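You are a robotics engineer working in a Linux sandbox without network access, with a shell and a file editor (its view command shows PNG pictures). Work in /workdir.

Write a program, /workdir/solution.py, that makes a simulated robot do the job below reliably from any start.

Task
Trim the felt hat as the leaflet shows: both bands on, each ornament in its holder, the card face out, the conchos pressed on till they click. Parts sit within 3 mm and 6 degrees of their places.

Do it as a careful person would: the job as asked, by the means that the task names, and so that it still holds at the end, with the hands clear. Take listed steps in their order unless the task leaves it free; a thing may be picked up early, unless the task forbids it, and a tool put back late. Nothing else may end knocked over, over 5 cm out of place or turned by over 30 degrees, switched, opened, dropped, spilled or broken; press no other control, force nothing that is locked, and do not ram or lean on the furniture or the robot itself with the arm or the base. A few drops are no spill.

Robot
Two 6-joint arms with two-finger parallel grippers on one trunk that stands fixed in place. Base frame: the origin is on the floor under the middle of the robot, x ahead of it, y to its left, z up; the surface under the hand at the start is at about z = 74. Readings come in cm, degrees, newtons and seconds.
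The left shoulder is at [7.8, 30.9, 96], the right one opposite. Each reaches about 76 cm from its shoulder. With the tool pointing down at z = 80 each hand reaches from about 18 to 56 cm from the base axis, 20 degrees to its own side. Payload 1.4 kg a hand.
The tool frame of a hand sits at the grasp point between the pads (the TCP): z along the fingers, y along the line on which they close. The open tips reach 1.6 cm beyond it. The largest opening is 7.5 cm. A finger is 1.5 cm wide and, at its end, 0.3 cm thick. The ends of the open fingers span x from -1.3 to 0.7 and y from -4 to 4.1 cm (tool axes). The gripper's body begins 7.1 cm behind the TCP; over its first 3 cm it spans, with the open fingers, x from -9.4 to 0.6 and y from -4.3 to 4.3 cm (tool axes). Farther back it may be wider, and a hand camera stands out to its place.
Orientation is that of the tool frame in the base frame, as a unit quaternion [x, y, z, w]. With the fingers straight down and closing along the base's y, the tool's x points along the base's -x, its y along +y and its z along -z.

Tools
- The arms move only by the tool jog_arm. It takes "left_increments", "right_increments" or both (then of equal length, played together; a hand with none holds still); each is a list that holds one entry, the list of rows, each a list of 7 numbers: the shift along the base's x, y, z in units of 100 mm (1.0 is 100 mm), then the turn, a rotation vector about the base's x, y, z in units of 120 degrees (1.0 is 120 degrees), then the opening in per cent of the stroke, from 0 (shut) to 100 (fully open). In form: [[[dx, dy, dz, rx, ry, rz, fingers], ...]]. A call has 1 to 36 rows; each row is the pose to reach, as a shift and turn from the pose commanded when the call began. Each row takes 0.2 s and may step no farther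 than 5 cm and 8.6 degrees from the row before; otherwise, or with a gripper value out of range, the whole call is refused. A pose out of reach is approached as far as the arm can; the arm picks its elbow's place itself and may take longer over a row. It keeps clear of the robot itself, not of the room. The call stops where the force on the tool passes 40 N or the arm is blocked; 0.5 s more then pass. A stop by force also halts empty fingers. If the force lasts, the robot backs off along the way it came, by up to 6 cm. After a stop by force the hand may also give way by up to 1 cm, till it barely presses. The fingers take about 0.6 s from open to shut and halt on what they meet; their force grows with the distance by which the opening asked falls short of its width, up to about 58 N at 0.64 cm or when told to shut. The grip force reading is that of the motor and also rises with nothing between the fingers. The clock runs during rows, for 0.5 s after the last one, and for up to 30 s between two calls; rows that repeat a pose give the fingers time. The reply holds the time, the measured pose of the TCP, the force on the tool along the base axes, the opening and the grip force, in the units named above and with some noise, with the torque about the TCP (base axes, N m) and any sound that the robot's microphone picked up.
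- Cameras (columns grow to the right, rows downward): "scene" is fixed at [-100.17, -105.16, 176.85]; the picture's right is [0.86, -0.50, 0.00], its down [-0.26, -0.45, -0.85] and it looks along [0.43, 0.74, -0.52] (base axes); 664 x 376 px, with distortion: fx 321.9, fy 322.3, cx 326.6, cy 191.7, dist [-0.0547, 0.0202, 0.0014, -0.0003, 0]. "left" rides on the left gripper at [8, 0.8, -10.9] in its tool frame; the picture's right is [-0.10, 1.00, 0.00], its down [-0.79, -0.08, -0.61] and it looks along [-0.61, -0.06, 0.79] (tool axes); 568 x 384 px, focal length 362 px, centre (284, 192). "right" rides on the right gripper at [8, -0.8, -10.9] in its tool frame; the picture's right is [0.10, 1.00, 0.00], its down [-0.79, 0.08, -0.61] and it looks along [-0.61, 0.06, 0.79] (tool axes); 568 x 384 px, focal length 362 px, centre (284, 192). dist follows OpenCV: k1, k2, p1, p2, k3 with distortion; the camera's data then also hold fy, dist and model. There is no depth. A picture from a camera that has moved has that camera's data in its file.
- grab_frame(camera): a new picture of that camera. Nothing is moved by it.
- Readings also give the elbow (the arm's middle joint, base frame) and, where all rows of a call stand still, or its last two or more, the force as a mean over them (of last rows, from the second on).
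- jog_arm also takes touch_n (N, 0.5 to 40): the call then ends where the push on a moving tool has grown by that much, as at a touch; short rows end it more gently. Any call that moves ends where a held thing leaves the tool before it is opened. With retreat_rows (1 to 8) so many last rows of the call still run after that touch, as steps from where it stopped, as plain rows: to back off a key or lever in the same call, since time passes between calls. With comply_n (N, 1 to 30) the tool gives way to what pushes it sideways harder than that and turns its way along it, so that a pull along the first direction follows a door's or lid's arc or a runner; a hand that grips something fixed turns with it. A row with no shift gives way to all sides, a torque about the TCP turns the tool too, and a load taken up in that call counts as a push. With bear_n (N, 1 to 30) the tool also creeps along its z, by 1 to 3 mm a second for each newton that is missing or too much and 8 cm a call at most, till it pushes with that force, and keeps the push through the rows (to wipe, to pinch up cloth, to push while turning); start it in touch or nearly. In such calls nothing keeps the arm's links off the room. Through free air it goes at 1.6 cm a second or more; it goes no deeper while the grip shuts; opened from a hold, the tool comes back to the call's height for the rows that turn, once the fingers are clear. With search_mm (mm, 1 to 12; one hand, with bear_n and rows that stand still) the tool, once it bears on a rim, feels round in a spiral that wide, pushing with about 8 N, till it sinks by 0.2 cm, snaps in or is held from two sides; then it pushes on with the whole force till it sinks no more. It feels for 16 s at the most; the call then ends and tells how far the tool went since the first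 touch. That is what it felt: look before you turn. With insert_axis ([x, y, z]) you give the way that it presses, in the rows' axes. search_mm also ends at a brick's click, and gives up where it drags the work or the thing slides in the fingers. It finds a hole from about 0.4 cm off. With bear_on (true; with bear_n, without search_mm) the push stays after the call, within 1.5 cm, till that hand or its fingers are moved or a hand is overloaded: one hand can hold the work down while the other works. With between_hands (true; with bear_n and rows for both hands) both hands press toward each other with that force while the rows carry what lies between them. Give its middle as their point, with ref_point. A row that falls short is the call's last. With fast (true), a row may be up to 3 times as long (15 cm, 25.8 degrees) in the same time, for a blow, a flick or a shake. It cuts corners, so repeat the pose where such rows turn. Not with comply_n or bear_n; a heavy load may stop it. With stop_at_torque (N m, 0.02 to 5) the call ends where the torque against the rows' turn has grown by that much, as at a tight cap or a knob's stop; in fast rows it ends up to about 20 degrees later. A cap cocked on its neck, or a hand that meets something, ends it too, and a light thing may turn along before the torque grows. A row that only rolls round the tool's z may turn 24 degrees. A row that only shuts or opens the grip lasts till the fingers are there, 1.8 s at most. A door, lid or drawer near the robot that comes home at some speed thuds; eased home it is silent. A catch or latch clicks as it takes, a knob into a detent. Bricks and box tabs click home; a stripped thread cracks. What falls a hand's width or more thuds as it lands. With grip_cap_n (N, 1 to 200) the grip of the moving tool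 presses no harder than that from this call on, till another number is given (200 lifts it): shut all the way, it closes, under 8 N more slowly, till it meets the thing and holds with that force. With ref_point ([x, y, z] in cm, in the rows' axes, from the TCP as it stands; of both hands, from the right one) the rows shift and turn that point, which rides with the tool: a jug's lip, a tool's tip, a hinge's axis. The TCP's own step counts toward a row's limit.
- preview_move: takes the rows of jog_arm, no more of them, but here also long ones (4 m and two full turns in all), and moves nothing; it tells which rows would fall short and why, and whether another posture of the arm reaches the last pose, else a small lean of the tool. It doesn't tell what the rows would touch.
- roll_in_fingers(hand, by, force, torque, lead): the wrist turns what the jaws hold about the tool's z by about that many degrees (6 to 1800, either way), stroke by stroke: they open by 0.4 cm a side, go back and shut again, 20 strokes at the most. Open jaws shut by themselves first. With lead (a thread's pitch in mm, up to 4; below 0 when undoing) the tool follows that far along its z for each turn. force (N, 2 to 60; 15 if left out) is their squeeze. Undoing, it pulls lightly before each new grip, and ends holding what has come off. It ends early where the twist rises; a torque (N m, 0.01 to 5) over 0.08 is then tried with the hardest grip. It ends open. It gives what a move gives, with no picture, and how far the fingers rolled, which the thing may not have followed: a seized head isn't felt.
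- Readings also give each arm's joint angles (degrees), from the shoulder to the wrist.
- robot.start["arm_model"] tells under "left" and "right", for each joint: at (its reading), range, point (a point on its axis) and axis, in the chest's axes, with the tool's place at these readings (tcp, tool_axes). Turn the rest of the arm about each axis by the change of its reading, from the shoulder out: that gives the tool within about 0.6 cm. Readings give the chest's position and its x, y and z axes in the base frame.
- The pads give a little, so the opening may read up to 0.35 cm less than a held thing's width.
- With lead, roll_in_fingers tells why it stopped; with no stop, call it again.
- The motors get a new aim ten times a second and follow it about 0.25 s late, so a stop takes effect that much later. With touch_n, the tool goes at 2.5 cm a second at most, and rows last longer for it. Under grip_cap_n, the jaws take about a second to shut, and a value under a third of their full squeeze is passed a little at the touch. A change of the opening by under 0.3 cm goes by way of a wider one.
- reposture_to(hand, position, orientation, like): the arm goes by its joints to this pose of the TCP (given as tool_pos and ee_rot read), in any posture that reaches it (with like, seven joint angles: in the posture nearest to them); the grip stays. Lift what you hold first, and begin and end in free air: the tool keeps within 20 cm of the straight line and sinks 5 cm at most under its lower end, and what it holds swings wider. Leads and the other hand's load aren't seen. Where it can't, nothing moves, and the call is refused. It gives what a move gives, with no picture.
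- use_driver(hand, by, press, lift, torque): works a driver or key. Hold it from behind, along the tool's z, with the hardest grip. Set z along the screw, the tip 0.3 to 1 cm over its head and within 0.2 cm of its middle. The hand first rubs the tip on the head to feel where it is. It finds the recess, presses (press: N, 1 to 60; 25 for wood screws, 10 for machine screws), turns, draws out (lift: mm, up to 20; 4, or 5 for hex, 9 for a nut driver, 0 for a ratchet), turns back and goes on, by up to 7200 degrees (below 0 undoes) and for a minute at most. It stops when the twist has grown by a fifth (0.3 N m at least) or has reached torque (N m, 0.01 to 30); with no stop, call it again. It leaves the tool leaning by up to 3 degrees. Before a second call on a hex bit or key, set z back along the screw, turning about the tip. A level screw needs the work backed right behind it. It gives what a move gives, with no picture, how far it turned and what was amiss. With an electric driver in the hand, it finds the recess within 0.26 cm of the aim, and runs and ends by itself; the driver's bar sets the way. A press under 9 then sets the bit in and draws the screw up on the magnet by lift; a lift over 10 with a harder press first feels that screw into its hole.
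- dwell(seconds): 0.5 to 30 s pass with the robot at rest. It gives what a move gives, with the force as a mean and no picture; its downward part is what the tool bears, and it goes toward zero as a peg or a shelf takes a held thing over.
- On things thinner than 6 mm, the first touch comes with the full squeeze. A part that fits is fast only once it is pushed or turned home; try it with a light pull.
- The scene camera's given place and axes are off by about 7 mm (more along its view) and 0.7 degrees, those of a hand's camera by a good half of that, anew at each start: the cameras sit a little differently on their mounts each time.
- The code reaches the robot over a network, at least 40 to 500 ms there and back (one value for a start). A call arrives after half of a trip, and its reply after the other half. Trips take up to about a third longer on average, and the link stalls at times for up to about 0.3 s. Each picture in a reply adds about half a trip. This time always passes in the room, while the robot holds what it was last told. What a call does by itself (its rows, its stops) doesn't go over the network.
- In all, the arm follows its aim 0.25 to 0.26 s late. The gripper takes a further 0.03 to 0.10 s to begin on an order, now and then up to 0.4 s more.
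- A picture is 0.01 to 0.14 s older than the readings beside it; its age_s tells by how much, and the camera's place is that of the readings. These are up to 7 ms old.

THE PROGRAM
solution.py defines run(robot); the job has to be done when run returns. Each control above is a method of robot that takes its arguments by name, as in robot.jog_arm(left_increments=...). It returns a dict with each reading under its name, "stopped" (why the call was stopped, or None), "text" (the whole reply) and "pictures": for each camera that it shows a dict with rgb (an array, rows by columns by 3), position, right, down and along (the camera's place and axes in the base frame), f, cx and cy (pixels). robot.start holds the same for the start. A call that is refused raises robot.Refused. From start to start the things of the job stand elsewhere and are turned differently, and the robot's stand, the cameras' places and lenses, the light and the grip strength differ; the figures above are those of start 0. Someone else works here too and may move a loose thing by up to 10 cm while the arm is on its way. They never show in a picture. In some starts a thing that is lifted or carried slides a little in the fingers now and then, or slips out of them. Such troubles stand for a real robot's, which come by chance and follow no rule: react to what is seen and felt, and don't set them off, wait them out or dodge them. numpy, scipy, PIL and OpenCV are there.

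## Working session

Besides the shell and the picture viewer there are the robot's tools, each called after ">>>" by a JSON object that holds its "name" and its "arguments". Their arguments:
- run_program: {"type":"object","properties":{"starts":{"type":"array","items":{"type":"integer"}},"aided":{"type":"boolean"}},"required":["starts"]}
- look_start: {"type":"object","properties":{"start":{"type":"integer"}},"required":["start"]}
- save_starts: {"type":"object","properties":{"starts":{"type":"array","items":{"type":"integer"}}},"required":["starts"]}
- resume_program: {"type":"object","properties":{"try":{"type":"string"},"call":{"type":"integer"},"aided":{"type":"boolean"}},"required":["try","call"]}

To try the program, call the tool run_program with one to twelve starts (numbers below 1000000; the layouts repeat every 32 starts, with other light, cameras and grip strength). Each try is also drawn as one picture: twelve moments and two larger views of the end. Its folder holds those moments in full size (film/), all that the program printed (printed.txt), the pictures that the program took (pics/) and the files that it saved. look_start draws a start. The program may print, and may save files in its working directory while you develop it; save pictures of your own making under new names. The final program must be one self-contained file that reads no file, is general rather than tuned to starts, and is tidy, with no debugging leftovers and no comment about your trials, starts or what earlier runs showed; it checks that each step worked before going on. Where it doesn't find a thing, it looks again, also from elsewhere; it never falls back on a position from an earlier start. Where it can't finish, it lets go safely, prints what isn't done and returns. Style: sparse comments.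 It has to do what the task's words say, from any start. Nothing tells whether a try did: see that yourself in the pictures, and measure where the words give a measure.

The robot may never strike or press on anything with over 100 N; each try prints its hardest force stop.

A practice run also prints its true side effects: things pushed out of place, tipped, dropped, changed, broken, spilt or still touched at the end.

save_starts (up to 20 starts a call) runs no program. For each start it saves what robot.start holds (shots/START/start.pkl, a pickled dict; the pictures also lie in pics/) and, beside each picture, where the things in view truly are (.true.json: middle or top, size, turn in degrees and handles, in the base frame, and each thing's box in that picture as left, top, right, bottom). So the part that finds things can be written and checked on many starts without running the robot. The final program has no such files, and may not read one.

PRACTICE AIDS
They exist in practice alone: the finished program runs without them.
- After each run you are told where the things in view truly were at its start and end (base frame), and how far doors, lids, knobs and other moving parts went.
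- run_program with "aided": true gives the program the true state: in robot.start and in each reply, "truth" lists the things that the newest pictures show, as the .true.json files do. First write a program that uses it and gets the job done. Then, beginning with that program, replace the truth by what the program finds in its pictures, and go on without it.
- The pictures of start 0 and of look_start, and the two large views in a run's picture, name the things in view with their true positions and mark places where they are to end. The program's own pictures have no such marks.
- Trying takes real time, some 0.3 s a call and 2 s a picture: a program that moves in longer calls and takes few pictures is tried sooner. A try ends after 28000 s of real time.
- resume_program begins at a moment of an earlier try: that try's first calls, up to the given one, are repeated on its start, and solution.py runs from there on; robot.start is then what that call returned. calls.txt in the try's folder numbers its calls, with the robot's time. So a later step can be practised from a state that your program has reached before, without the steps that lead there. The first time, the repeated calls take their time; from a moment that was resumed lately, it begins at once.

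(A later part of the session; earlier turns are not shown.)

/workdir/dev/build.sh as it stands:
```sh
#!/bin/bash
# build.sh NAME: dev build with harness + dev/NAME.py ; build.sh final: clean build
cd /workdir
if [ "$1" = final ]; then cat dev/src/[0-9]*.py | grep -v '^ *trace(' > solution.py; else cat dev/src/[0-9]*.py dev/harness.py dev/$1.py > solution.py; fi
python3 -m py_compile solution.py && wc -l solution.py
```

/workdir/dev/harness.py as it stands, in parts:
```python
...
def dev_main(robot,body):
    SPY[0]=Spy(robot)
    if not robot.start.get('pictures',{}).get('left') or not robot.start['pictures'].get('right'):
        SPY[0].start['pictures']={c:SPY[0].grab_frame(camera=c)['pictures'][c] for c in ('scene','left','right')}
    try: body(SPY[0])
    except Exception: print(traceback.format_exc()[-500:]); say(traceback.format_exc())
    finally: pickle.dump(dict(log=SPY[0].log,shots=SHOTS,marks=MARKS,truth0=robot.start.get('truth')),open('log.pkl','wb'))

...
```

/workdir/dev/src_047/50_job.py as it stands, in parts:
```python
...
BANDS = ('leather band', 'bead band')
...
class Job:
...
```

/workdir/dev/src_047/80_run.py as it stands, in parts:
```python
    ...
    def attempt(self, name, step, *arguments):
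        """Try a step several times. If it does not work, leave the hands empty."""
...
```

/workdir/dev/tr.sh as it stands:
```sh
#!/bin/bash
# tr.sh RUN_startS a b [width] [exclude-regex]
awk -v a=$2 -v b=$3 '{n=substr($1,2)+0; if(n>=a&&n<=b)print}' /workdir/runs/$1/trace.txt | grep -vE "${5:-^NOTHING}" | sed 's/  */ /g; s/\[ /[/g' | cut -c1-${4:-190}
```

>>> {"name": "run_program", "arguments": {"starts": [416,417,418,420,421,422,423,428,429,436,440,441]}}

```text
start 416: the program ran to its end; ended at 1632 s after 891 calls; force stops 0; side effects: none; picture: runs/047_start416/film.png
truly, at the start (base frame, cm): western felt hat middle [38.7, -17.4, 79.6], turned 90.0 degrees; leather hat band middle [33.8, 12.6, 76.2], turned -90.0 degrees; turquoise bead hat band middle [33.7, -48.8, 76.0], turned -88.0 degrees; barred pheasant feather middle [49.1, 15.8, 82.6], turned -90.0 degrees; teal feather middle [49.4, 4.2, 82.0], turned -90.0 degrees; red feather middle [49.2, 21.6, 81.4], turned -90.0 degrees; dried button flower middle [49.2, 10.0, 80.3], turned -90.0 degrees; heart hat pick middle [50.0, -45.0, 78.5], turned -88.0 degrees; small playing card middle [49.5, -39.4, 77.8], turned -88.0 degrees; silver concho middle [60.1, 9.8, 74.5], turned -86.0 degrees; silver concho middle [26.5, 27.3, 74.5], turned -142.0 degrees; feather board middle [37.5, 13.0, 75.9], turned -90.0 degrees; hat pick board middle [38.2, -48.6, 75.5], turned -88.0 degrees
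truly, at the end (base frame, cm): western felt hat middle [38.2, -16.8, 79.6], turned -87.0 degrees; leather hat band middle [37.7, -16.7, 75.9], turned -87.0 degrees; turquoise bead hat band middle [38.2, -16.7, 77.7], turned -91.0 degrees; barred pheasant feather middle [35.1, -6.3, 82.6], turned -105.0 degrees; teal feather middle [31.9, -7.7, 81.9], turned -100.0 degrees; red feather middle [30.5, -10.4, 81.4], turned -95.0 degrees; dried button flower middle [29.2, -13.9, 80.3], turned -93.0 degrees; star hat pick middle [30.9, -23.2, 78.7], turned -79.0 degrees; heart hat pick middle [33.3, -25.8, 78.5], turned -74.0 degrees; daisy hat pick middle [36.6, -27.3, 78.6], turned -68.0 degrees; small playing card middle [28.6, -17.6, 77.8], turned -87.0 degrees; silver concho middle [34.4, -29.8, 75.1], turned 41.0 degrees; silver concho middle [38.8, -30.6, 75.1], turned -135.0 degrees; hat pick board middle [38.2, -48.6, 75.5], turned -87.0 degrees; feather board middle [37.5, 13.0, 75.9], turned -90.0 degrees

start 417: the program ran to its end; ended at 1565 s after 791 calls; force stops 0; side effects: none; picture: runs/047_start417/film.png
truly, at the start (base frame, cm): western felt hat middle [48.3, -8.0, 79.6], turned -88.0 degrees; leather hat band middle [39.1, 24.5, 76.2], turned -95.0 degrees; turquoise bead hat band middle [35.9, -41.9, 76.0], turned -85.0 degrees; barred pheasant feather middle [54.7, 26.1, 82.6], turned -95.0 degrees; teal feather middle [53.8, 14.6, 82.0], turned -95.0 degrees; red feather middle [55.2, 31.9, 81.4], turned -95.0 degrees; dried button flower middle [54.2, 20.4, 80.3], turned -95.0 degrees; heart hat pick middle [52.0, -37.3, 78.5], turned -85.0 degrees; small playing card middle [51.2, -31.7, 77.8], turned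 -85.0 degrees; silver concho middle [58.6, 21.1, 74.9], turned 80.0 degrees; feather board middle [42.8, 24.5, 75.9], turned -95.0 degrees; hat pick board middle [40.3, -41.5, 75.5], turned -85.0 degrees
truly, at the end (base frame, cm): western felt hat middle [48.1, -8.2, 79.6], turned -88.0 degrees; leather hat band middle [47.6, -8.5, 75.9], turned -88.0 degrees; turquoise bead hat band middle [48.2, -8.4, 77.7], turned -87.0 degrees; barred pheasant feather middle [45.0, 1.5, 82.6], turned -106.0 degrees; teal feather middle [42.3, 0.1, 82.0], turned -101.0 degrees; red feather middle [40.4, -2.2, 81.4], turned -97.0 degrees; dried button flower middle [39.0, -5.3, 80.3], turned -92.0 degrees; star hat pick middle [40.5, -14.8, 78.7], turned -81.0 degrees; heart hat pick middle [42.9, -17.3, 78.5], turned -76.0 degrees; daisy hat pick middle [46.3, -18.9, 78.6], turned -70.0 degrees; small playing card middle [38.7, -9.4, 77.8], turned -88.0 degrees; silver concho middle [44.1, -21.3, 75.1], turned -159.0 degrees; silver concho middle [48.5, -22.0, 75.1], turned 74.0 degrees; hat pick board middle [40.4, -41.5, 75.5], turned -85.0 degrees; feather board middle [42.8, 24.5, 75.9], turned -95.0 degrees

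start 418: the program ran to its end; ended at 1258 s after 855 calls; force stops 0; side effects: none; picture: runs/047_start418/film.png
truly, at the start (base frame, cm): western felt hat middle [42.5, -9.0, 79.6], turned -90.0 degrees; leather hat band middle [33.8, 21.5, 76.2], turned -92.0 degrees; turquoise bead hat band middle [31.8, -40.7, 76.0], turned -94.0 degrees; barred pheasant feather middle [49.3, 24.2, 82.6], turned -92.0 degrees; teal feather middle [49.2, 12.6, 82.0], turned -92.0 degrees; red feather middle [49.5, 30.0, 81.4], turned -92.0 degrees; dried button flower middle [49.1, 18.4, 80.3], turned -92.0 degrees; heart hat pick middle [48.5, -38.7, 78.5], turned -94.0 degrees; small playing card middle [48.5, -33.0, 77.8], turned -94.0 degrees; silver concho middle [41.4, 43.2, 74.5], turned 119.0 degrees; silver concho middle [46.2, 26.2, 75.3], turned -156.0 degrees; silver concho middle [50.6, 43.9, 74.5], turned -151.0 degrees; feather board middle [37.5, 21.8, 75.9], turned -92.0 degrees; hat pick board middle [36.3, -41.0, 75.5], turned -94.0 degrees; hat trimming leaflet middle [71.7, -6.9, 87.3], turned -87.0 degrees
truly, at the end (base frame, cm): western felt hat middle [42.5, -8.6, 79.6], turned -90.0 degrees; leather hat band middle [42.1, -8.7, 75.9], turned -88.0 degrees; turquoise bead hat band middle [42.5, -8.6, 77.7], turned -89.0 degrees; barred pheasant feather middle [39.6, 1.2, 82.6], turned -105.0 degrees; teal feather middle [36.6, 0.5, 81.9], turned -101.0 degrees; red feather middle [34.9, -2.8, 81.4], turned -97.0 degrees; dried button flower middle [33.4, -5.7, 80.3], turned -93.0 degrees; star hat pick middle [34.9, -14.9, 78.7], turned -80.0 degrees; heart hat pick middle [37.4, -17.6, 78.5], turned -75.0 degrees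; daisy hat pick middle [40.8, -19.2, 78.6], turned -69.0 degrees; small playing card middle [32.9, -9.5, 77.8], turned -88.0 degrees; silver concho middle [38.2, -21.5, 75.1], turned 9.0 degrees; silver concho middle [47.0, -21.5, 75.0], turned 34.0 degrees; silver concho middle [42.6, -22.4, 75.1], turned 179.0 degrees; hat pick board middle [36.3, -40.9, 75.5], turned -94.0 degrees; feather board middle [39.7, 21.6, 75.9], turned -95.0 degrees

start 420: the program ran to its end; ended at 1070 s after 676 calls; force stops 0; side effects: none; picture: runs/047_start420/film.png
truly, at the start (base frame, cm): western felt hat middle [38.7, -4.6, 79.6], turned -87.0 degrees; leather hat band middle [28.8, 27.6, 76.2], turned -90.0 degrees; turquoise bead hat band middle [28.3, -36.2, 76.0], turned -91.0 degrees; barred pheasant feather middle [44.1, 30.8, 82.6], turned -90.0 degrees; teal feather middle [44.4, 19.2, 82.0], turned -90.0 degrees; red feather middle [44.2, 36.6, 81.4], turned -90.0 degrees; dried button flower middle [44.2, 25.0, 80.3], turned -90.0 degrees; star hat pick middle [44.6, -45.0, 78.7], turned -91.0 degrees; heart hat pick middle [44.9, -33.5, 78.5], turned -91.0 degrees; daisy hat pick middle [44.7, -39.2, 78.6], turned -91.0 degrees; small playing card middle [44.7, -27.8, 77.8], turned -91.0 degrees; silver concho middle [38.8, 49.4, 74.5], turned 62.0 degrees; hat pick board middle [32.8, -36.3, 75.5], turned -91.0 degrees; feather board middle [32.5, 28.0, 75.9], turned -90.0 degrees
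truly, at the end (base frame, cm): western felt hat middle [38.7, -4.5, 79.6], turned -88.0 degrees; leather hat band middle [38.2, -4.6, 75.9], turned -93.0 degrees; turquoise bead hat band middle [38.8, -4.6, 77.7], turned -87.0 degrees; barred pheasant feather middle [36.6, 5.9, 82.6], turned -111.0 degrees; teal feather middle [33.6, 4.1, 81.9], turned -106.0 degrees; red feather middle [31.7, 2.0, 81.4], turned -101.0 degrees; dried button flower middle [30.0, -0.7, 80.3], turned -96.0 degrees; star hat pick middle [30.6, -10.1, 78.7], turned -85.0 degrees; heart hat pick middle [32.9, -13.1, 78.5], turned -80.0 degrees; daisy hat pick middle [36.1, -15.0, 78.6], turned -75.0 degrees; small playing card middle [28.5, -2.3, 76.2], turned -4.0 degrees; silver concho middle [43.6, -17.2, 75.1], turned 65.0 degrees; silver concho middle [34.8, -17.6, 75.1], turned -98.0 degrees; silver concho middle [39.2, -18.3, 75.1], turned -73.0 degrees; hat pick board middle [32.8, -36.3, 75.5], turned -91.0 degrees; feather board middle [32.5, 28.0, 75.9], turned -90.0 degrees
Not done: card. the card has fallen

start 421: the program ran to its end; ended at 1287 s after 664 calls; force stops 0; side effects: none; picture: runs/047_start421/film.png
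truly, at the start (base frame, cm): western felt hat middle [37.8, -7.5, 79.6], turned -87.0 degrees; leather hat band middle [27.8, 25.6, 76.2], turned -96.0 degrees; turquoise bead hat band middle [26.4, -40.2, 76.0], turned -96.0 degrees; barred pheasant feather middle [43.4, 27.2, 82.6], turned -96.0 degrees; teal feather middle [42.5, 15.7, 82.0], turned -96.0 degrees; red feather middle [44.0, 33.0, 81.4], turned -96.0 degrees; dried button flower middle [42.9, 21.5, 80.3], turned -96.0 degrees; star hat pick middle [41.8, -50.5, 78.7], turned -96.0 degrees; heart hat pick middle [43.1, -39.0, 78.5], turned -96.0 degrees; daisy hat pick middle [42.4, -44.7, 78.6], turned -96.0 degrees; small playing card middle [43.4, -33.3, 77.8], turned -96.0 degrees; silver concho middle [56.8, 31.0, 74.5], turned 96.0 degrees; silver concho middle [28.3, 25.7, 75.3], turned -96.0 degrees; hat pick board middle [30.9, -40.7, 75.5], turned -96.0 degrees; feather board middle [31.5, 25.6, 75.9], turned -96.0 degrees
truly, at the end (base frame, cm): western felt hat middle [37.9, -7.7, 79.6], turned -86.0 degrees; leather hat band middle [37.4, -7.7, 75.9], turned -88.0 degrees; turquoise bead hat band middle [37.8, -7.6, 77.7], turned -85.0 degrees; barred pheasant feather middle [35.0, 2.6, 82.6], turned -106.0 degrees; teal feather middle [31.9, 1.5, 81.9], turned -101.0 degrees; red feather middle [30.2, -1.4, 81.4], turned -97.0 degrees; dried button flower middle [28.5, -4.1, 80.3], turned -93.0 degrees; star hat pick middle [30.3, -13.8, 78.7], turned -80.0 degrees; heart hat pick middle [32.8, -16.6, 78.5], turned -75.0 degrees; daisy hat pick middle [36.0, -18.2, 78.6], turned -70.0 degrees; small playing card middle [28.5, -8.5, 77.8], turned -88.0 degrees; silver concho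 middle [38.8, -21.5, 75.1], turned -121.0 degrees; silver concho middle [34.3, -20.8, 75.0], turned -91.0 degrees; silver concho middle [43.2, -20.3, 75.1], turned 110.0 degrees; hat pick board middle [30.9, -40.7, 75.5], turned -96.0 degrees; feather board middle [31.5, 25.6, 75.9], turned -96.0 degrees

start 422: the program ran to its end; ended at 1428 s after 741 calls; force stops 0; side effects: none; picture: runs/047_start422/film.png
truly, at the start (base frame, cm): western felt hat middle [37.5, -14.0, 79.6], turned -90.0 degrees; leather hat band middle [26.0, 30.2, 76.2], turned 94.0 degrees; turquoise bead hat band middle [26.6, -44.4, 76.0], turned -92.0 degrees; barred pheasant feather middle [43.5, 19.9, 82.6], turned -91.0 degrees; teal feather middle [43.6, 8.3, 82.0], turned -91.0 degrees; red feather middle [43.7, 25.7, 81.4], turned -91.0 degrees; dried button flower middle [43.5, 14.2, 80.3], turned -91.0 degrees; star hat pick middle [42.8, -53.4, 78.7], turned -92.0 degrees; heart hat pick middle [43.1, -41.9, 78.5], turned -92.0 degrees; daisy hat pick middle [42.9, -47.6, 78.6], turned -92.0 degrees; small playing card middle [43.0, -36.2, 77.8], turned -92.0 degrees; hat pick board middle [31.0, -44.6, 75.5], turned -92.0 degrees; feather board middle [31.8, 17.3, 75.9], turned -91.0 degrees
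truly, at the end (base frame, cm): western felt hat middle [37.6, -13.8, 79.6], turned -90.0 degrees; leather hat band middle [37.0, -13.8, 75.9], turned -91.0 degrees; turquoise bead hat band middle [37.5, -13.8, 77.7], turned -91.0 degrees; barred pheasant feather middle [35.0, -3.4, 82.6], turned -109.0 degrees; teal feather middle [31.8, -4.4, 81.9], turned -104.0 degrees; red feather middle [30.1, -7.4, 81.4], turned -99.0 degrees; dried button flower middle [28.4, -10.4, 80.3], turned -95.0 degrees; star hat pick middle [29.6, -20.0, 78.7], turned -83.0 degrees; heart hat pick middle [32.0, -22.5, 78.5], turned -78.0 degrees; daisy hat pick middle [35.3, -24.4, 78.6], turned -72.0 degrees; small playing card middle [27.8, -14.4, 77.8], turned -91.0 degrees; silver concho middle [37.6, -27.6, 75.1], turned 102.0 degrees; silver concho middle [42.0, -26.6, 75.0], turned -160.0 degrees; silver concho middle [33.2, -26.6, 75.1], turned 119.0 degrees; hat pick board middle [31.1, -44.6, 75.5], turned -92.0 degrees; feather board middle [31.9, 17.4, 75.9], turned -91.0 degrees

start 423: the program ran to its end; ended at 1029 s after 637 calls; force stops 0; side effects: none; picture: runs/047_start423/film.png
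truly, at the start (base frame, cm): western felt hat middle [38.0, -7.4, 79.6], turned -90.0 degrees; leather hat band middle [28.8, 22.6, 76.2], turned -90.0 degrees; turquoise bead hat band middle [28.7, -40.0, 76.0], turned -94.0 degrees; barred pheasant feather middle [44.1, 25.8, 82.6], turned -90.0 degrees; teal feather middle [44.4, 14.2, 82.0], turned -90.0 degrees; red feather middle [44.2, 31.6, 81.4], turned -90.0 degrees; dried button flower middle [44.2, 20.0, 80.3], turned -90.0 degrees; star hat pick middle [44.4, -49.6, 78.7], turned -94.0 degrees; heart hat pick middle [45.3, -38.1, 78.5], turned -94.0 degrees; daisy hat pick middle [44.8, -43.8, 78.6], turned -94.0 degrees; small playing card middle [45.4, -32.4, 77.8], turned -94.0 degrees; silver concho middle [48.2, 34.2, 75.0], turned 83.0 degrees; feather board middle [32.5, 23.0, 75.9], turned -90.0 degrees; hat pick board middle [33.2, -40.3, 75.5], turned -94.0 degrees
truly, at the end (base frame, cm): western felt hat middle [32.3, -6.3, 79.6], turned -89.0 degrees; leather hat band middle [31.7, -6.3, 75.9], turned -90.0 degrees; turquoise bead hat band middle [32.2, -6.2, 77.7], turned -88.0 degrees; barred pheasant feather middle [29.7, 3.8, 82.6], turned -108.0 degrees; teal feather middle [26.3, 3.1, 81.9], turned -102.0 degrees; red feather middle [24.8, 0.0, 81.4], turned -99.0 degrees; dried button flower middle [22.9, -2.9, 80.3], turned -94.0 degrees; star hat pick middle [24.3, -12.2, 78.7], turned -82.0 degrees; heart hat pick middle [26.7, -15.0, 78.5], turned -77.0 degrees; daisy hat pick middle [29.9, -16.6, 78.6], turned -71.0 degrees; small playing card middle [22.7, -6.9, 77.8], turned -89.0 degrees; silver concho middle [32.6, -20.1, 75.1], turned 7.0 degrees; silver concho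 middle [37.0, -19.1, 75.1], turned -169.0 degrees; silver concho middle [28.1, -19.3, 75.1], turned 148.0 degrees; hat pick board middle [33.0, -40.3, 75.5], turned -94.0 degrees; feather board middle [32.5, 22.9, 75.9], turned -90.0 degrees

start 428: the program ran to its end; ended at 1152 s after 648 calls; force stops 0; side effects: none; picture: runs/047_start428/film.png
truly, at the start (base frame, cm): western felt hat middle [48.0, -8.6, 79.6], turned -87.0 degrees; leather hat band middle [37.1, 25.5, 76.2], turned -98.0 degrees; turquoise bead hat band middle [37.7, -39.6, 76.0], turned -91.0 degrees; barred pheasant feather middle [52.7, 26.4, 82.6], turned -98.0 degrees; teal feather middle [51.4, 14.9, 82.0], turned -98.0 degrees; dried button flower middle [52.0, 20.7, 80.3], turned -98.0 degrees; heart hat pick middle [54.2, -36.8, 78.5], turned -91.0 degrees; daisy hat pick middle [54.1, -42.6, 78.6], turned -91.0 degrees; small playing card middle [54.1, -31.1, 77.8], turned -91.0 degrees; silver concho middle [27.9, 1.2, 74.5], turned 161.0 degrees; silver concho middle [52.4, 37.1, 75.0], turned 145.0 degrees; feather board middle [40.8, 25.3, 75.9], turned -98.0 degrees; hat pick board middle [42.2, -39.7, 75.5], turned -91.0 degrees
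truly, at the end (base frame, cm): western felt hat middle [47.9, -8.8, 79.6], turned -87.0 degrees; leather hat band middle [47.3, -8.7, 75.9], turned -85.0 degrees; turquoise bead hat band middle [47.9, -8.7, 77.7], turned -84.0 degrees; barred pheasant feather middle [44.3, 1.1, 82.6], turned -103.0 degrees; teal feather middle [41.4, 0.2, 81.9], turned -99.0 degrees; red feather middle [39.8, -2.9, 81.4], turned -95.0 degrees; dried button flower middle [38.8, -6.1, 80.3], turned -90.0 degrees; star hat pick middle [40.6, -15.2, 78.7], turned -78.0 degrees; heart hat pick middle [43.3, -18.0, 78.5], turned -73.0 degrees; daisy hat pick middle [46.4, -19.2, 78.6], turned -67.0 degrees; small playing card middle [38.3, -10.0, 77.8], turned -85.0 degrees; silver concho middle [44.1, -21.9, 75.1], turned 1.0 degrees; silver concho middle [48.6, -22.5, 75.1], turned 162.0 degrees; hat pick board middle [42.3, -39.7, 75.5], turned -91.0 degrees; feather board middle [40.8, 25.3, 75.9], turned -98.0 degrees

start 429: the program ran to its end; ended at 1044 s after 662 calls; force stops 0; side effects: none; picture: runs/047_start429/film.png
truly, at the start (base frame, cm): western felt hat middle [47.5, -4.0, 79.6], turned -90.0 degrees; leather hat band middle [36.5, 30.3, 76.2], turned -90.0 degrees; turquoise bead hat band middle [37.2, -35.0, 76.0], turned -88.0 degrees; barred pheasant feather middle [51.8, 33.4, 82.6], turned -90.0 degrees; teal feather middle [52.1, 21.8, 82.0], turned -90.0 degrees; red feather middle [51.9, 39.2, 81.4], turned -90.0 degrees; dried button flower middle [51.9, 27.7, 80.3], turned -90.0 degrees; heart hat pick middle [53.6, -31.4, 78.5], turned -88.0 degrees; daisy hat pick middle [53.7, -37.2, 78.6], turned -88.0 degrees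; silver concho middle [59.1, 34.1, 74.5], turned 139.0 degrees; silver concho middle [29.1, -13.8, 74.5], turned 18.0 degrees; silver concho middle [37.0, 25.4, 75.3], turned -90.0 degrees; feather board middle [40.2, 30.7, 75.9], turned -90.0 degrees; hat pick board middle [41.7, -34.9, 75.5], turned -88.0 degrees
truly, at the end (base frame, cm): western felt hat middle [47.7, -3.9, 79.6], turned -90.0 degrees; leather hat band middle [47.1, -3.9, 75.9], turned -88.0 degrees; turquoise bead hat band middle [47.6, -3.9, 77.7], turned -92.0 degrees; barred pheasant feather middle [44.9, 6.6, 82.6], turned -106.0 degrees; teal feather middle [41.8, 4.4, 81.9], turned -101.0 degrees; red feather middle [39.9, 2.0, 81.4], turned -96.0 degrees; dried button flower middle [38.7, -0.8, 80.3], turned -93.0 degrees; star hat pick middle [40.1, -10.1, 78.7], turned -80.0 degrees; heart hat pick middle [42.6, -12.8, 78.5], turned -75.0 degrees; daisy hat pick middle [45.8, -14.4, 78.6], turned -69.0 degrees; small playing card middle [38.3, -4.7, 77.8], turned -88.0 degrees; silver concho middle [47.7, -17.7, 75.1], turned -1.0 degrees; silver concho middle [52.2, -16.8, 75.1], turned -1.0 degrees; silver concho middle [43.3, -16.8, 75.1], turned -140.0 degrees; hat pick board middle [41.7, -34.9, 75.5], turned -88.0 degrees; feather board middle [40.2, 30.7, 75.9], turned -90.0 degrees

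start 436: the program ran to its end; ended at 1565 s after 945 calls; force stops 0; side effects: none; picture: runs/047_start436/film.png
truly, at the start (base frame, cm): western felt hat middle [43.2, -21.2, 79.6], turned -4.0 degrees; leather hat band middle [38.8, 12.6, 76.2], turned -90.0 degrees; turquoise bead hat band middle [38.0, -51.0, 76.0], turned -90.0 degrees; barred pheasant feather middle [54.1, 15.8, 82.6], turned -90.0 degrees; teal feather middle [54.4, 4.2, 82.0], turned -90.0 degrees; red feather middle [54.2, 21.6, 81.4], turned -90.0 degrees; dried button flower middle [54.2, 10.0, 80.3], turned -90.0 degrees; heart hat pick middle [54.5, -48.0, 78.5], turned -90.0 degrees; small playing card middle [54.2, -42.3, 77.8], turned -90.0 degrees; silver concho middle [35.7, 26.8, 74.5], turned -116.0 degrees; silver concho middle [62.4, -1.4, 74.5], turned -73.0 degrees; silver concho middle [50.4, -2.5, 74.5], turned -4.0 degrees; hat pick board middle [42.5, -51.0, 75.5], turned -90.0 degrees; feather board middle [42.5, 13.0, 75.9], turned -90.0 degrees
truly, at the end (base frame, cm): western felt hat middle [42.0, -17.6, 79.6], turned -83.0 degrees; leather hat band middle [41.5, -17.6, 75.9], turned -82.0 degrees; turquoise bead hat band middle [41.9, -17.6, 77.7], turned -84.0 degrees; barred pheasant feather middle [37.7, -6.9, 82.6], turned -100.0 degrees; teal feather middle [35.0, -9.1, 81.9], turned -98.0 degrees; red feather middle [33.0, -12.0, 81.4], turned -91.0 degrees; dried button flower middle [32.4, -15.5, 80.3], turned -88.0 degrees; star hat pick middle [35.2, -24.5, 78.7], turned -75.0 degrees; heart hat pick middle [38.0, -27.1, 78.5], turned -68.0 degrees; daisy hat pick middle [41.1, -28.1, 78.6], turned -64.0 degrees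; small playing card middle [32.5, -19.4, 77.8], turned -82.0 degrees; silver concho middle [39.2, -30.9, 75.1], turned -141.0 degrees; silver concho middle [48.0, -29.8, 75.1], turned -166.0 degrees; silver concho middle [43.7, -31.3, 75.1], turned 34.0 degrees; hat pick board middle [42.5, -51.0, 75.5], turned -90.0 degrees

start 440: the program ran to its end; ended at 1360 s after 787 calls; force stops 0; side effects: none; picture: runs/047_start440/film.png
truly, at the start (base frame, cm): western felt hat middle [47.1, -18.0, 79.6], turned -93.0 degrees; leather hat band middle [37.0, 14.6, 76.2], turned -93.0 degrees; turquoise bead hat band middle [36.4, -50.5, 76.0], turned -87.0 degrees; barred pheasant feather middle [52.5, 17.0, 82.6], turned -93.0 degrees; teal feather middle [52.2, 5.4, 82.0], turned -93.0 degrees; red feather middle [52.8, 22.8, 81.4], turned -93.0 degrees; dried button flower middle [52.2, 11.3, 80.3], turned -93.0 degrees; star hat pick middle [53.2, -58.2, 78.7], turned -87.0 degrees; heart hat pick middle [52.7, -46.6, 78.5], turned -87.0 degrees; daisy hat pick middle [52.9, -52.4, 78.6], turned -87.0 degrees; small playing card middle [52.2, -41.0, 77.8], turned -87.0 degrees; silver concho middle [66.6, 12.4, 74.5], turned 115.0 degrees; hat pick board middle [40.9, -50.3, 75.5], turned -87.0 degrees; feather board middle [40.7, 14.8, 75.9], turned -93.0 degrees
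truly, at the end (base frame, cm): western felt hat middle [44.6, -15.7, 79.6], turned -92.0 degrees; leather hat band middle [44.1, -15.7, 75.9], turned -92.0 degrees; turquoise bead hat band middle [44.6, -15.7, 77.7], turned -95.0 degrees; barred pheasant feather middle [42.1, -4.5, 82.6], turned -110.0 degrees; teal feather middle [38.9, -6.3, 81.9], turned -105.0 degrees; red feather middle [36.8, -8.6, 81.4], turned -100.0 degrees; dried button flower middle [35.6, -11.7, 80.3], turned -96.0 degrees; star hat pick middle [36.7, -21.4, 78.7], turned -81.0 degrees; heart hat pick middle [38.9, -24.6, 78.5], turned -77.0 degrees; daisy hat pick middle [41.8, -26.3, 78.6], turned -73.0 degrees; small playing card middle [34.9, -15.9, 77.8], turned -92.0 degrees; silver concho middle [48.6, -28.8, 75.1], turned 78.0 degrees; silver concho middle [44.1, -29.5, 75.1], turned -64.0 degrees; silver concho middle [39.7, -28.4, 75.1], turned -88.0 degrees; hat pick board middle [41.0, -50.3, 75.5], turned -87.0 degrees; feather board middle [40.3, 15.0, 75.9], turned -93.0 degrees

start 441: the program ran to its end; ended at 1109 s after 729 calls; force stops 0; side effects: none; picture: runs/047_start441/film.png
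truly, at the start (base frame, cm): western felt hat middle [47.6, -13.1, 79.6], turned -90.0 degrees; leather hat band middle [37.8, 20.3, 76.2], turned -91.0 degrees; turquoise bead hat band middle [38.3, -45.2, 76.0], turned -94.0 degrees; teal feather middle [53.3, 11.7, 82.0], turned -91.0 degrees; dried button flower middle [53.2, 17.5, 80.3], turned -91.0 degrees; star hat pick middle [54.1, -54.9, 78.7], turned -94.0 degrees; heart hat pick middle [54.9, -43.3, 78.5], turned -94.0 degrees; daisy hat pick middle [54.5, -49.1, 78.6], turned -94.0 degrees; small playing card middle [55.1, -37.7, 77.8], turned -94.0 degrees; silver concho middle [29.0, -6.6, 74.5], turned -119.0 degrees; hat pick board middle [42.8, -45.5, 75.5], turned -94.0 degrees; feather board middle [41.5, 20.6, 75.9], turned -91.0 degrees
truly, at the end (base frame, cm): western felt hat middle [48.0, -12.0, 79.6], turned -90.0 degrees; leather hat band middle [47.5, -12.0, 75.9], turned -89.0 degrees; turquoise bead hat band middle [48.0, -11.9, 77.7], turned -91.0 degrees; barred pheasant feather middle [44.9, -1.0, 82.6], turned -108.0 degrees; teal feather middle [41.9, -2.8, 81.9], turned -102.0 degrees; red feather middle [39.8, -5.4, 81.4], turned -98.0 degrees; dried button flower middle [38.5, -8.4, 80.3], turned -94.0 degrees; star hat pick middle [40.1, -18.4, 78.7], turned -82.0 degrees; heart hat pick middle [42.7, -20.9, 78.5], turned -77.0 degrees; daisy hat pick middle [46.0, -22.5, 78.6], turned -71.0 degrees; small playing card middle [38.6, -12.6, 77.8], turned -89.0 degrees; silver concho middle [43.6, -24.9, 75.1], turned -22.0 degrees; silver concho middle [48.1, -25.8, 75.1], turned -179.0 degrees; hat pick board middle [42.7, -45.5, 75.5], turned -94.0 degrees; feather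 board middle [41.5, 20.6, 75.9], turned -91.0 degrees
```

```bash
cd /workdir && ls runs/047_start420/ && ls runs/047_start420/pics | grep png | tr '\n' ' ' | cut -c1-1500; sed -n 95,215p runs/047_start420/calls.txt | cut -c1-110 | awk 'NR%1==0' | head -60
```

```text
calls.txt
film
film.png
pics
printed.txt
solution.py
000_left.png 000_right.png 000_scene.png 002_left.png 005_left.png 008_left.png 011_left.png 014_left.png 016_left.png 020_right.png 023_right.png 026_right.png 028_right.png 031_right.png 033_right.png 036_right.png 041_left.png 043_left.png 046_left.png 051_left.png 055_left.png 058_left.png 063_left.png 067_left.png 078_left.png 080_left.png 082_left.png 087_right.png 089_right.png 092_right.png 097_right.png 100_right.png 102_right.png 104_right.png 106_right.png 116_right.png 118_right.png 121_right.png 124_left.png 126_left.png 129_left.png 131_left.png 135_right.png 138_right.png 140_right.png 144_right.png 152_right.png 154_right.png 162_right.png 164_right.png 167_right.png 169_right.png 173_left.png 176_left.png 179_left.png 183_left.png 187_left.png 195_left.png 199_left.png 203_left.png 208_right.png 211_right.png 215_right.png 222_right.png 226_right.png 228_right.png 231_right.png 239_right.png 244_left.png 246_left.png 249_left.png 253_left.png 257_left.png 265_left.png 279_left.png 283_left.png 288_right.png 290_right.png 293_right.png 297_right.png 300_right.png 303_right.png 306_right.png 323_right.png 331_right.png 341_right.png 346_left.png 348_left.png 351_left.png 354_left.png 357_left.png 362_left.png 364_left.png 369_left.png 373_right.png 376_right.png 380_right.png 385_right.png 389_right.png 392_right.png 396_right.png 404_right.png 413_right.png 416_right.png 419_right.png 422_right.png 426_right.png 434_right.png 436_right.png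 438_right.png 440_ri
95 225.0 s jog_arm
96 226.2 s jog_arm
97 226.3 s grab_frame
98 228.4 s jog_arm
99 228.5 s grab_frame
100 230.4 s jog_arm
101 230.6 s grab_frame
102 235.7 s jog_arm
103 237.9 s jog_arm
104 238.0 s grab_frame
105 241.0 s jog_arm
106 241.0 s grab_frame
107 245.8 s jog_arm
108 245.9 s grab_frame
109 254.2 s jog_arm
110 254.3 s grab_frame
111 260.1 s jog_arm
112 263.5 s jog_arm
113 263.6 s grab_frame
114 265.3 s jog_arm
115 269.8 s jog_arm
116 269.8 s grab_frame
117 271.8 s jog_arm
118 271.9 s grab_frame
119 274.2 s jog_arm
120 275.0 s jog_arm
121 275.0 s grab_frame
122 277.2 s jog_arm
123 278.2 s jog_arm
124 279.0 s jog_arm
125 280.2 s jog_arm
126 281.4 s jog_arm
127 282.2 s jog_arm
128 283.6 s jog_arm
129 283.7 s grab_frame
130 286.5 s jog_arm
131 286.6 s grab_frame
132 293.6 s jog_arm
133 294.4 s reposture_to
134 295.6 s jog_arm
135 297.8 s jog_arm
136 301.4 s jog_arm
137 303.3 s jog_arm
138 303.3 s grab_frame
139 306.6 s jog_arm
140 306.7 s grab_frame
141 311.8 s jog_arm
142 311.9 s grab_frame
143 315.2 s jog_arm
144 315.3 s grab_frame
145 318.2 s jog_arm
146 321.6 s jog_arm
147 326.9 s jog_arm
148 326.9 s grab_frame
149 331.4 s jog_arm
150 331.4 s grab_frame
151 333.1 s jog_arm
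152 339.8 s jog_arm
153 339.9 s grab_frame
154 341.4 s jog_arm
```

```bash
cd /workdir && cat > dev/sheet.py <<'E'
import sys,cv2,numpy as np,glob
r=sys.argv[1]; I=[]
for n in sys.argv[2:]:
    f=glob.glob('/workdir/runs/%s/pics/%03d_*.png'%(r,int(n)))[0]; i=cv2.imread(f); cv2.putText(i,n,(5,20),0,.6,(0,255,0),2); I.append(i)
while len(I)%3: I.append(I[0]*0)
o=np.vstack([np.hstack(I[k:k+3]) for k in range(0,len(I),3)]); cv2.imwrite('/workdir/tmp/a.png',cv2.resize(o,None,fx=.8,fy=.8,interpolation=cv2.INTER_AREA))
E
python3 dev/sheet.py 047_start420 140 144 152 154 162 164
```

```text
(no output)
```

View /workdir/tmp/a.png

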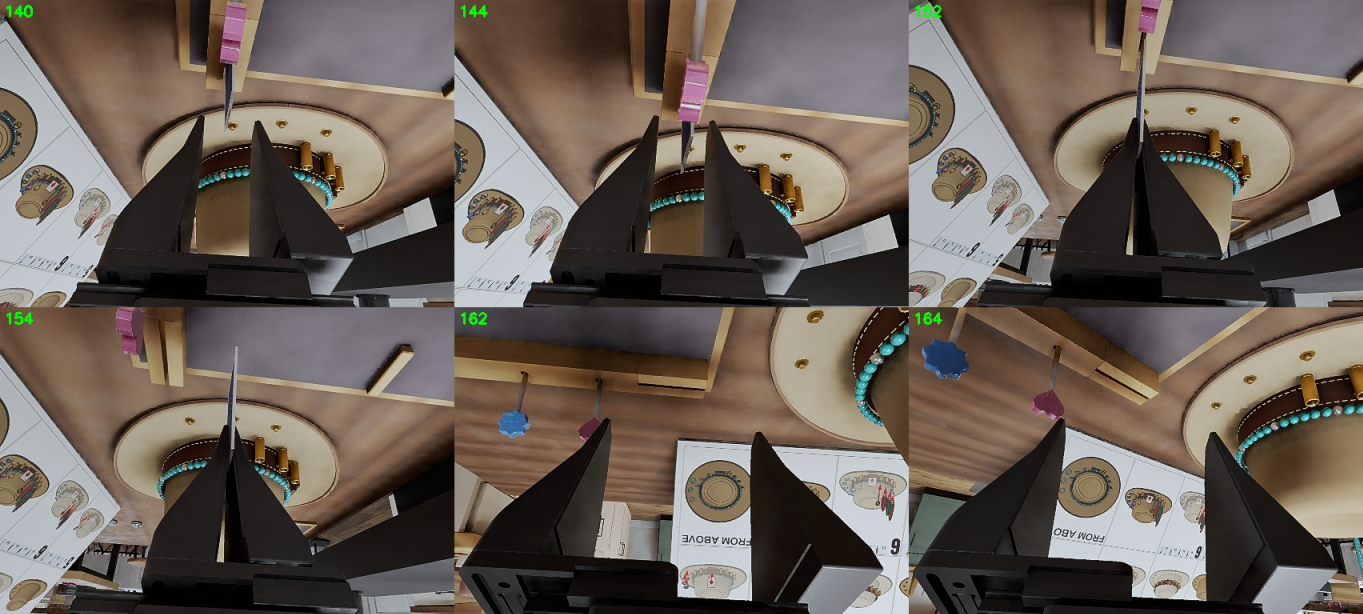

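```bash
cd /workdir && grep -H -E "slipped out|has slid|left the" runs/0[2-4]*/trace.txt | sed 's/runs.//; s/.trace.txt//' | cut -c1-260; ls -d runs/03[3-9]* runs/04* | wc -l; cat dev/jumps.py | head -30
```

```text
040_start283:[204 396s] CALL ["left joints allow a turn about the tool's z of: [80.0, -150.0]", 'stopped in row 4 (left hand): the held thing left the tool; the commanded pose is now the measured one']
040_start283:[205 397s] FAILED concho 1 the concho 1 slipped out of the fingers
040_start285:[612 646s] CALL ["right joints allow a turn about the tool's z of: [10.0, -60.0]", 'stopped in row 2 (right hand): the held thing left the tool; the commanded pose is now the measured one']
043_start289:[43 158s] CALL ["left joints allow a turn about the tool's z of: [60.0, -180.0]", 'stopped in row 8 (left hand): the held thing left the tool; the commanded pose is now the measured one']
043_start289:[44 159s] FAILED leather band the leather band slipped out of the fingers | ((40.30 24.60 76.20) -99.00 0 (74.80 77.60))
044_start324:[41 150s] CALL ["left joints allow a turn about the tool's z of: [70.0, -170.0]", 'stopped in row 9 (left hand): the held thing left the tool; the commanded pose is now the measured one']
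044_start324:[42 152s] FAILED leather band the leather band slipped out of the fingers | ((31.20 28.80 76.20) -91.00 0 (74.80 77.60))
044_start327:[54 177s] FAILED leather band the leather band has slid in the fingers | ((32.50 -7.50 87.60) -87.00 0 (86.20 89.00))
102
import pickle,glob,sys,numpy as np
np.set_printoptions(precision=1,suppress=True)
for f in sorted(sum((glob.glob('/workdir/runs/%s_*/log.pkl'%r) for r in sys.argv[1:]),[])):
    try: L=pickle.load(open(f,'rb'))['log']
    except Exception as e: print(f,e); continue
    last={}
    for e in L:
        for t in e['r'].get('truth') or []:
            n=t['name']
            if n in ('western felt hat','feather board','hat pick board'):
                c=np.r_[t['centre'][:2],t['yaw']]
                if n in last and np.linalg.norm((c-last[n][0])[:2])>.7:
                    r=e['r']; z=[(h[0],np.array(r[h+'_tool_pos'])) for h in ('left','right') if h+'_tool_pos' in r and h+'_increments' in e['kw']]
                    if not (n=='western felt hat' and z and z[0][1][2]<82.5 and int(f.split('start')[1].split('/')[0])%32 in (0,11,20,21)): print(f.split('/')[3],last[n][1],e['n'],n[:12],last[n][0],c-last[n][0],*[x for y in z for x in y])
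                last[n]=(c,e['n'])
```

```bash
cd /workdir && ls runs/047_start420/film; python3 - <<'E'
import cv2,glob
fs=sorted(glob.glob('/workdir/runs/047_start420/pics/*_right.png'))
print([f.split('/')[-1][:3] for f in fs])
E
python3 dev/sheet.py 047_start420 208 211 434 436 438 440
```

```text
00_0s.png
01_45s.png
02_94s.png
03_164s.png
04_206s.png
05_260s.png
06_331s.png
07_412s.png
08_516s.png
09_719s.png
10_884s.png
11_1070s.png
['000', '020', '023', '026', '028', '031', '033', '036', '087', '089', '092', '097', '100', '102', '104', '106', '116', '118', '121', '135', '138', '140', '144', '152', '154', '162', '164', '167', '169', '208', '211', '215', '222', '226', '228', '231', '239', '288', '290', '293', '297', '300', '303', '306', '323', '331', '341', '373', '376', '380', '385', '389', '392', '396', '404', '413', '416', '419', '422', '426', '434', '436', '438', '440', '443', '449', '458', '460', '463', '465', '468', '476', '478', '481', '483', '486', '492', '499', '501', '504', '506', '509', '518', '520', '522', '524', '527', '534', '541']
```

View /workdir/tmp/a.png

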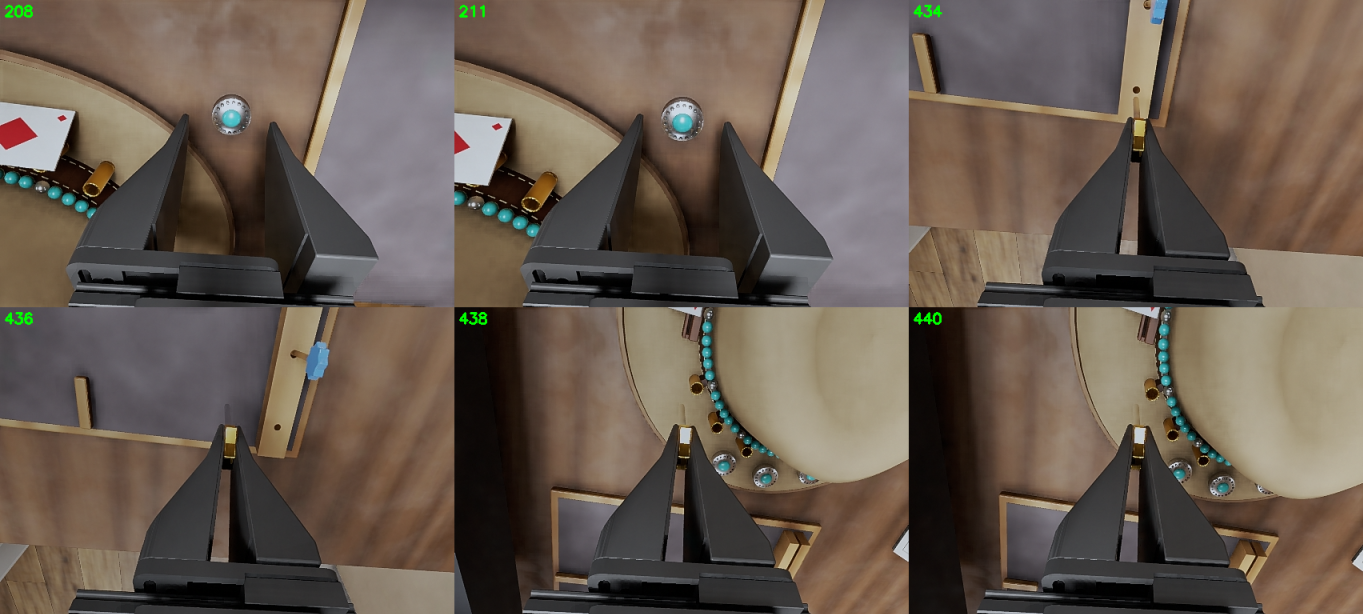

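```bash
cd /workdir && cat > dev/k3.py <<'E'
def body(r):
    job=Job(r)
    job.attempt('survey',job.survey); job.attempt('hat',job.turn_hat)
    for n in BANDS: job.attempt(n,job.fit_band,n)
    job.attempt('sweep',job.sweep); job.attempt('hat',job.place_hat,99)
    job.attempt('card',job.fit_ornament,'card')
def run(robot): dev_main(robot,body)
E
dev/build.sh k3
```

```text
2397 solution.py
```

>>> {"name": "run_program", "arguments": {"starts": [420], "aided": true}}

```text
start 420: the program ran to its end; ended at 311 s after 161 calls; force stops 0; side effects: none; picture: runs/048_start420/film.png
truly, at the start (base frame, cm): western felt hat middle [38.7, -4.6, 79.6], turned -87.0 degrees; leather hat band middle [28.8, 27.6, 76.2], turned -90.0 degrees; turquoise bead hat band middle [28.3, -36.2, 76.0], turned -91.0 degrees; barred pheasant feather middle [44.1, 30.8, 82.6], turned -90.0 degrees; teal feather middle [44.4, 19.2, 82.0], turned -90.0 degrees; red feather middle [44.2, 36.6, 81.4], turned -90.0 degrees; dried button flower middle [44.2, 25.0, 80.3], turned -90.0 degrees; star hat pick middle [44.6, -45.0, 78.7], turned -91.0 degrees; heart hat pick middle [44.9, -33.5, 78.5], turned -91.0 degrees; daisy hat pick middle [44.7, -39.2, 78.6], turned -91.0 degrees; small playing card middle [44.7, -27.8, 77.8], turned -91.0 degrees; silver concho middle [38.8, 49.4, 74.5], turned 62.0 degrees; hat pick board middle [32.8, -36.3, 75.5], turned -91.0 degrees; feather board middle [32.5, 28.0, 75.9], turned -90.0 degrees
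truly, at the end (base frame, cm): western felt hat middle [38.9, -4.8, 79.6], turned -88.0 degrees; leather hat band middle [38.5, -4.8, 75.9], turned -88.0 degrees; turquoise bead hat band middle [39.0, -4.9, 77.7], turned -83.0 degrees; barred pheasant feather middle [44.1, 30.8, 82.6], turned -90.0 degrees; teal feather middle [44.4, 19.2, 82.0], turned -90.0 degrees; red feather middle [44.2, 36.6, 81.4], turned -90.0 degrees; dried button flower middle [44.2, 25.0, 80.3], turned -90.0 degrees; small playing card middle [29.3, -5.8, 77.8], turned -88.0 degrees; silver concho middle [38.8, 49.4, 74.5], turned 62.0 degrees; silver concho middle [56.7, 26.9, 74.5], turned -171.0 degrees; silver concho middle [62.4, 26.9, 74.5], turned 63.0 degrees; feather board middle [32.5, 28.0, 75.9], turned -90.0 degrees; hat pick board middle [32.8, -36.3, 75.5], turned -91.0 degrees; hat trimming leaflet middle [67.7, -5.5, 87.3], turned -89.0 degrees
```

```bash
cd /workdir && dev/tr.sh 048_start420 110 200 220 | head -50
```

```text
[110 248s] sight card pick bo 42/47 card 38/41 hat 52/55 [22.3 16.24 0.06 0.77 -0.22 1.48] | [22.63 7.24 3.3 ] 2.00 2 74.80
[110 248s] plan card 2.79 -0.00 25.00 5.20 0 0 0.00 | [22.63 7.24 3.3 ] 2.00 2 74.80
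[113 254s] take card feather 0/18 leather 60/73 pick bo 20/23 card 12/17 hat 105/119 | [22.63 7.24 3.3 ] 2.00 2 74.80
[115 257s] take card leather 56/71 pick bo 20/23 card 0/15 hat 93/111 | [22.63 7.24 3.3 ] 2.00 2 74.80
[120 264s] grip card 0.05 [-0.11 0.03 -0.16 0.13 -0.13 0.38] | [22.63 7.24 3.3 ] 4.00 1 74.80
[121 264s] draw card 0.40 [-0.02 0.06 0.29 0.01 0.14 -0.03] 100.95 ((32.80 -36.30 75.50) -91.00 0 (74.00 77.00)) | [22.62 7.34 3.6 ] 4.00 0 75.10
[122 266s] draw card 1.40 [0.02 -0.05 1.46 0.12 0.09 -0.14] 100.01 ((32.80 -36.30 75.50) -91.00 0 (74.00 77.00)) | [22.62 7.34 4.7 ] 4.00 0 76.20
[123 266s] draw card 2.40 [0.06 0.12 2.45 0.02 -0.04 0.07] 99.25 ((32.80 -36.30 75.50) -91.00 0 (74.00 77.00)) | [22.62 7.34 5.6 ] 4.00 0 77.10
[124 267s] draw card 3.40 [0.31 -0.06 3.51 0.12 -0.23 -0.15] 97.76 ((32.80 -36.30 75.50) -91.00 0 (74.00 77.00)) | [22.61 7.54 6.7 ] 4.00 0 78.20
[125 268s] draw card 4.40 [0.06 0.15 4.44 0.11 -0.14 0.2 ] 97.40 ((32.80 -36.30 75.50) -91.00 0 (74.00 77.00)) | [22.62 7.34 7.6 ] 4.00 0 79.10
[126 268s] drawn card True 23 24 24 | [22.62 7.34 7.6 ] 4.00 0 79.10
[130 278s] look card feather 15/29 leather 50/66 hat 19/23 | [1.29 -9.8 7.4 ] 1.00 12 78.50
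[133 280s] look card feather 0/19 leather 46/63 hat 18/22 | [0.89 -9.72 5.9 ] 1.00 12 77.10
[137 283s] look card feather 0/18 leather 40/58 hat 19/23 | [0.68 -9.63 5.5 ] 1.00 12 76.70
[142 288s] dip card [[0.7 0.02 -0.69]
[143 289s] sink card [[0.04 0.13 -0.45]
[144 289s] look card feather 0/18 leather 30/54 hat 16/20 | [-0.03 -9.46 4.5 ] 1.00 11 75.70
[145 290s] sink card [[-0.13 -0.14 -0.49]
[146 290s] look card feather 0/17 leather 33/59 hat 15/20 | [-0.03 -9.46 4.5 ] 1.00 11 75.70
[147 292s] sink card [[-0. -0.08 -0.8 ]
[148 293s] sink card [[0.13 0.07 -1.04]
[149 293s] sink card [[0.03 0.04 -1.22]
[150 293s] look card feather 0/34 leather 26/49 hat 19/24 | [0.27 -9.45 3.5 ] 1.00 5 74.90
[154 297s] look card feather 0/48 leather 24/49 hat 20/24 | [0.54 -9.36 3.4 ] 2.00 1 74.80
[154 297s] square -5.03 -1.61 ((38.30 -4.90 75.90) -89.00 0 (74.50 77.30)) ((38.70 -4.80 79.60) -88.00 0 (74.00 85.20))
[156 299s] look card feather 0/48 leather 27/49 hat 20/24 | [0.64 -9.36 3.4 ] 2.00 1 74.90
[156 299s] square -1.61 -0.99 ((38.30 -4.90 75.90) -89.00 0 (74.50 77.30)) ((38.70 -4.80 79.60) -88.00 0 (74.00 85.20))
[156 299s] release card [0.09 0.03 0.2 -0.66 -0.52 1.5 ] | [0.64 -9.36 3.4 ] 2.00 1 74.90
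[161 311s] sight card feather 32/33 leather 145/180 pick bo 20/20 card 47/56 hat 87/103 [0.11 0.02 0.05 1.28 0.1 0.77] | [0.68 -9.68 3.3 ] 0.00 5 74.80
[161 311s] DONE card | [0.68 -9.68 3.3 ] 0.00 5 74.80
```

```bash
cd /workdir && cat > solution.py <<'E'
def run(robot):
    print(robot.start['stopped']); print(robot.start['text'][:1500])
    r=robot.grab_frame(camera='right')
    print([t for t in r.get('truth',[]) if 'card' in t['name']])
E
```

```text
(no output)
```

>>> {"name": "resume_program", "arguments": {"try": "047_start420", "call": 132, "aided": true}}

```text
start 420: the program ran to its end; ended at 294 s after 1 calls; force stops 0; side effects: none; picture: runs/049_start420/film.png
truly, at the start (base frame, cm): western felt hat middle [38.7, -4.6, 79.6], turned -87.0 degrees; leather hat band middle [28.8, 27.6, 76.2], turned -90.0 degrees; turquoise bead hat band middle [28.3, -36.2, 76.0], turned -91.0 degrees; barred pheasant feather middle [44.1, 30.8, 82.6], turned -90.0 degrees; teal feather middle [44.4, 19.2, 82.0], turned -90.0 degrees; red feather middle [44.2, 36.6, 81.4], turned -90.0 degrees; dried button flower middle [44.2, 25.0, 80.3], turned -90.0 degrees; star hat pick middle [44.6, -45.0, 78.7], turned -91.0 degrees; heart hat pick middle [44.9, -33.5, 78.5], turned -91.0 degrees; daisy hat pick middle [44.7, -39.2, 78.6], turned -91.0 degrees; small playing card middle [44.7, -27.8, 77.8], turned -91.0 degrees; silver concho middle [38.8, 49.4, 74.5], turned 62.0 degrees; hat pick board middle [32.8, -36.3, 75.5], turned -91.0 degrees; feather board middle [32.5, 28.0, 75.9], turned -90.0 degrees
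truly, at the end (base frame, cm): western felt hat middle [38.7, -4.5, 79.6], turned -88.0 degrees; leather hat band middle [38.2, -4.6, 75.9], turned -93.0 degrees; turquoise bead hat band middle [38.8, -4.6, 77.7], turned -87.0 degrees; barred pheasant feather middle [44.1, 30.8, 82.6], turned -90.0 degrees; teal feather middle [44.4, 19.2, 82.0], turned -90.0 degrees; red feather middle [44.2, 36.6, 81.4], turned -90.0 degrees; dried button flower middle [44.2, 25.0, 80.3], turned -90.0 degrees; small playing card middle [28.5, -2.2, 76.2], turned -4.0 degrees; silver concho middle [38.8, 49.4, 74.5], turned 62.0 degrees; silver concho middle [56.7, 26.9, 74.5], turned -171.0 degrees; feather board middle [32.5, 28.0, 75.9], turned -90.0 degrees; hat pick board middle [32.8, -36.3, 75.5], turned -91.0 degrees; hat trimming leaflet middle [67.7, -5.5, 87.3], turned -89.0 degrees
stopped in row 29 (right hand): the held thing left the tool; the commanded pose is now the measured one
time: 293.6
left_tool_pos: [25.04, 44.1, 101.28]
left_ee_rot: [0.019, 1.0, 0.011, -0.012]
left_wrist_force: [-0.6, -0.1, -0.3]
left_wrist_torque: [-0.01, -0.02, -0.01]
left_grip_width: 7.51
left_gripper_force: 0.0
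left_joint angles: [-29.7, 0.8, 0.0, 96.5, 83.1, 91.8, -31.8]
left_elbow: [8.06, 31.27, 122.31]
right_tool_pos: [27.65, -4.7, 86.27]
right_ee_rot: [-0.699, 0.704, 0.09, 0.082]
right_wrist_force: [1.9, 1.5, -1.2]
right_wrist_torque: [0.08, -0.07, 0.02]
right_grip_width: 0.0
right_gripper_force: 38.1
right_joint angles: [49.5, 16.3, 0.0, 112.3, 41.0, 80.5, -39.3]
right_elbow: [12.33, -23.15, 121.19]
right joints allow a turn about the tool's z of: [170.0, -80.0]
chest position: [-0.01, 0.01, 95.99]
chest axes: [[1.0, 0.0, 0.0], [0.0, 1.0, 0.0], [0.0, 0.0, 1.0]]
heard: thud
stopped in row 29 (right hand): the held thing left the tool; the commanded pose is now the measured one
[{'name': 'small playing card', 'centre': [28.5, -2.2, 76.2], 'size': [3.8, 0.1, 6.0], 'yaw': -4.0, 'tilt': 87, 'foot_top_z': [74.5, 77.8]}]
```

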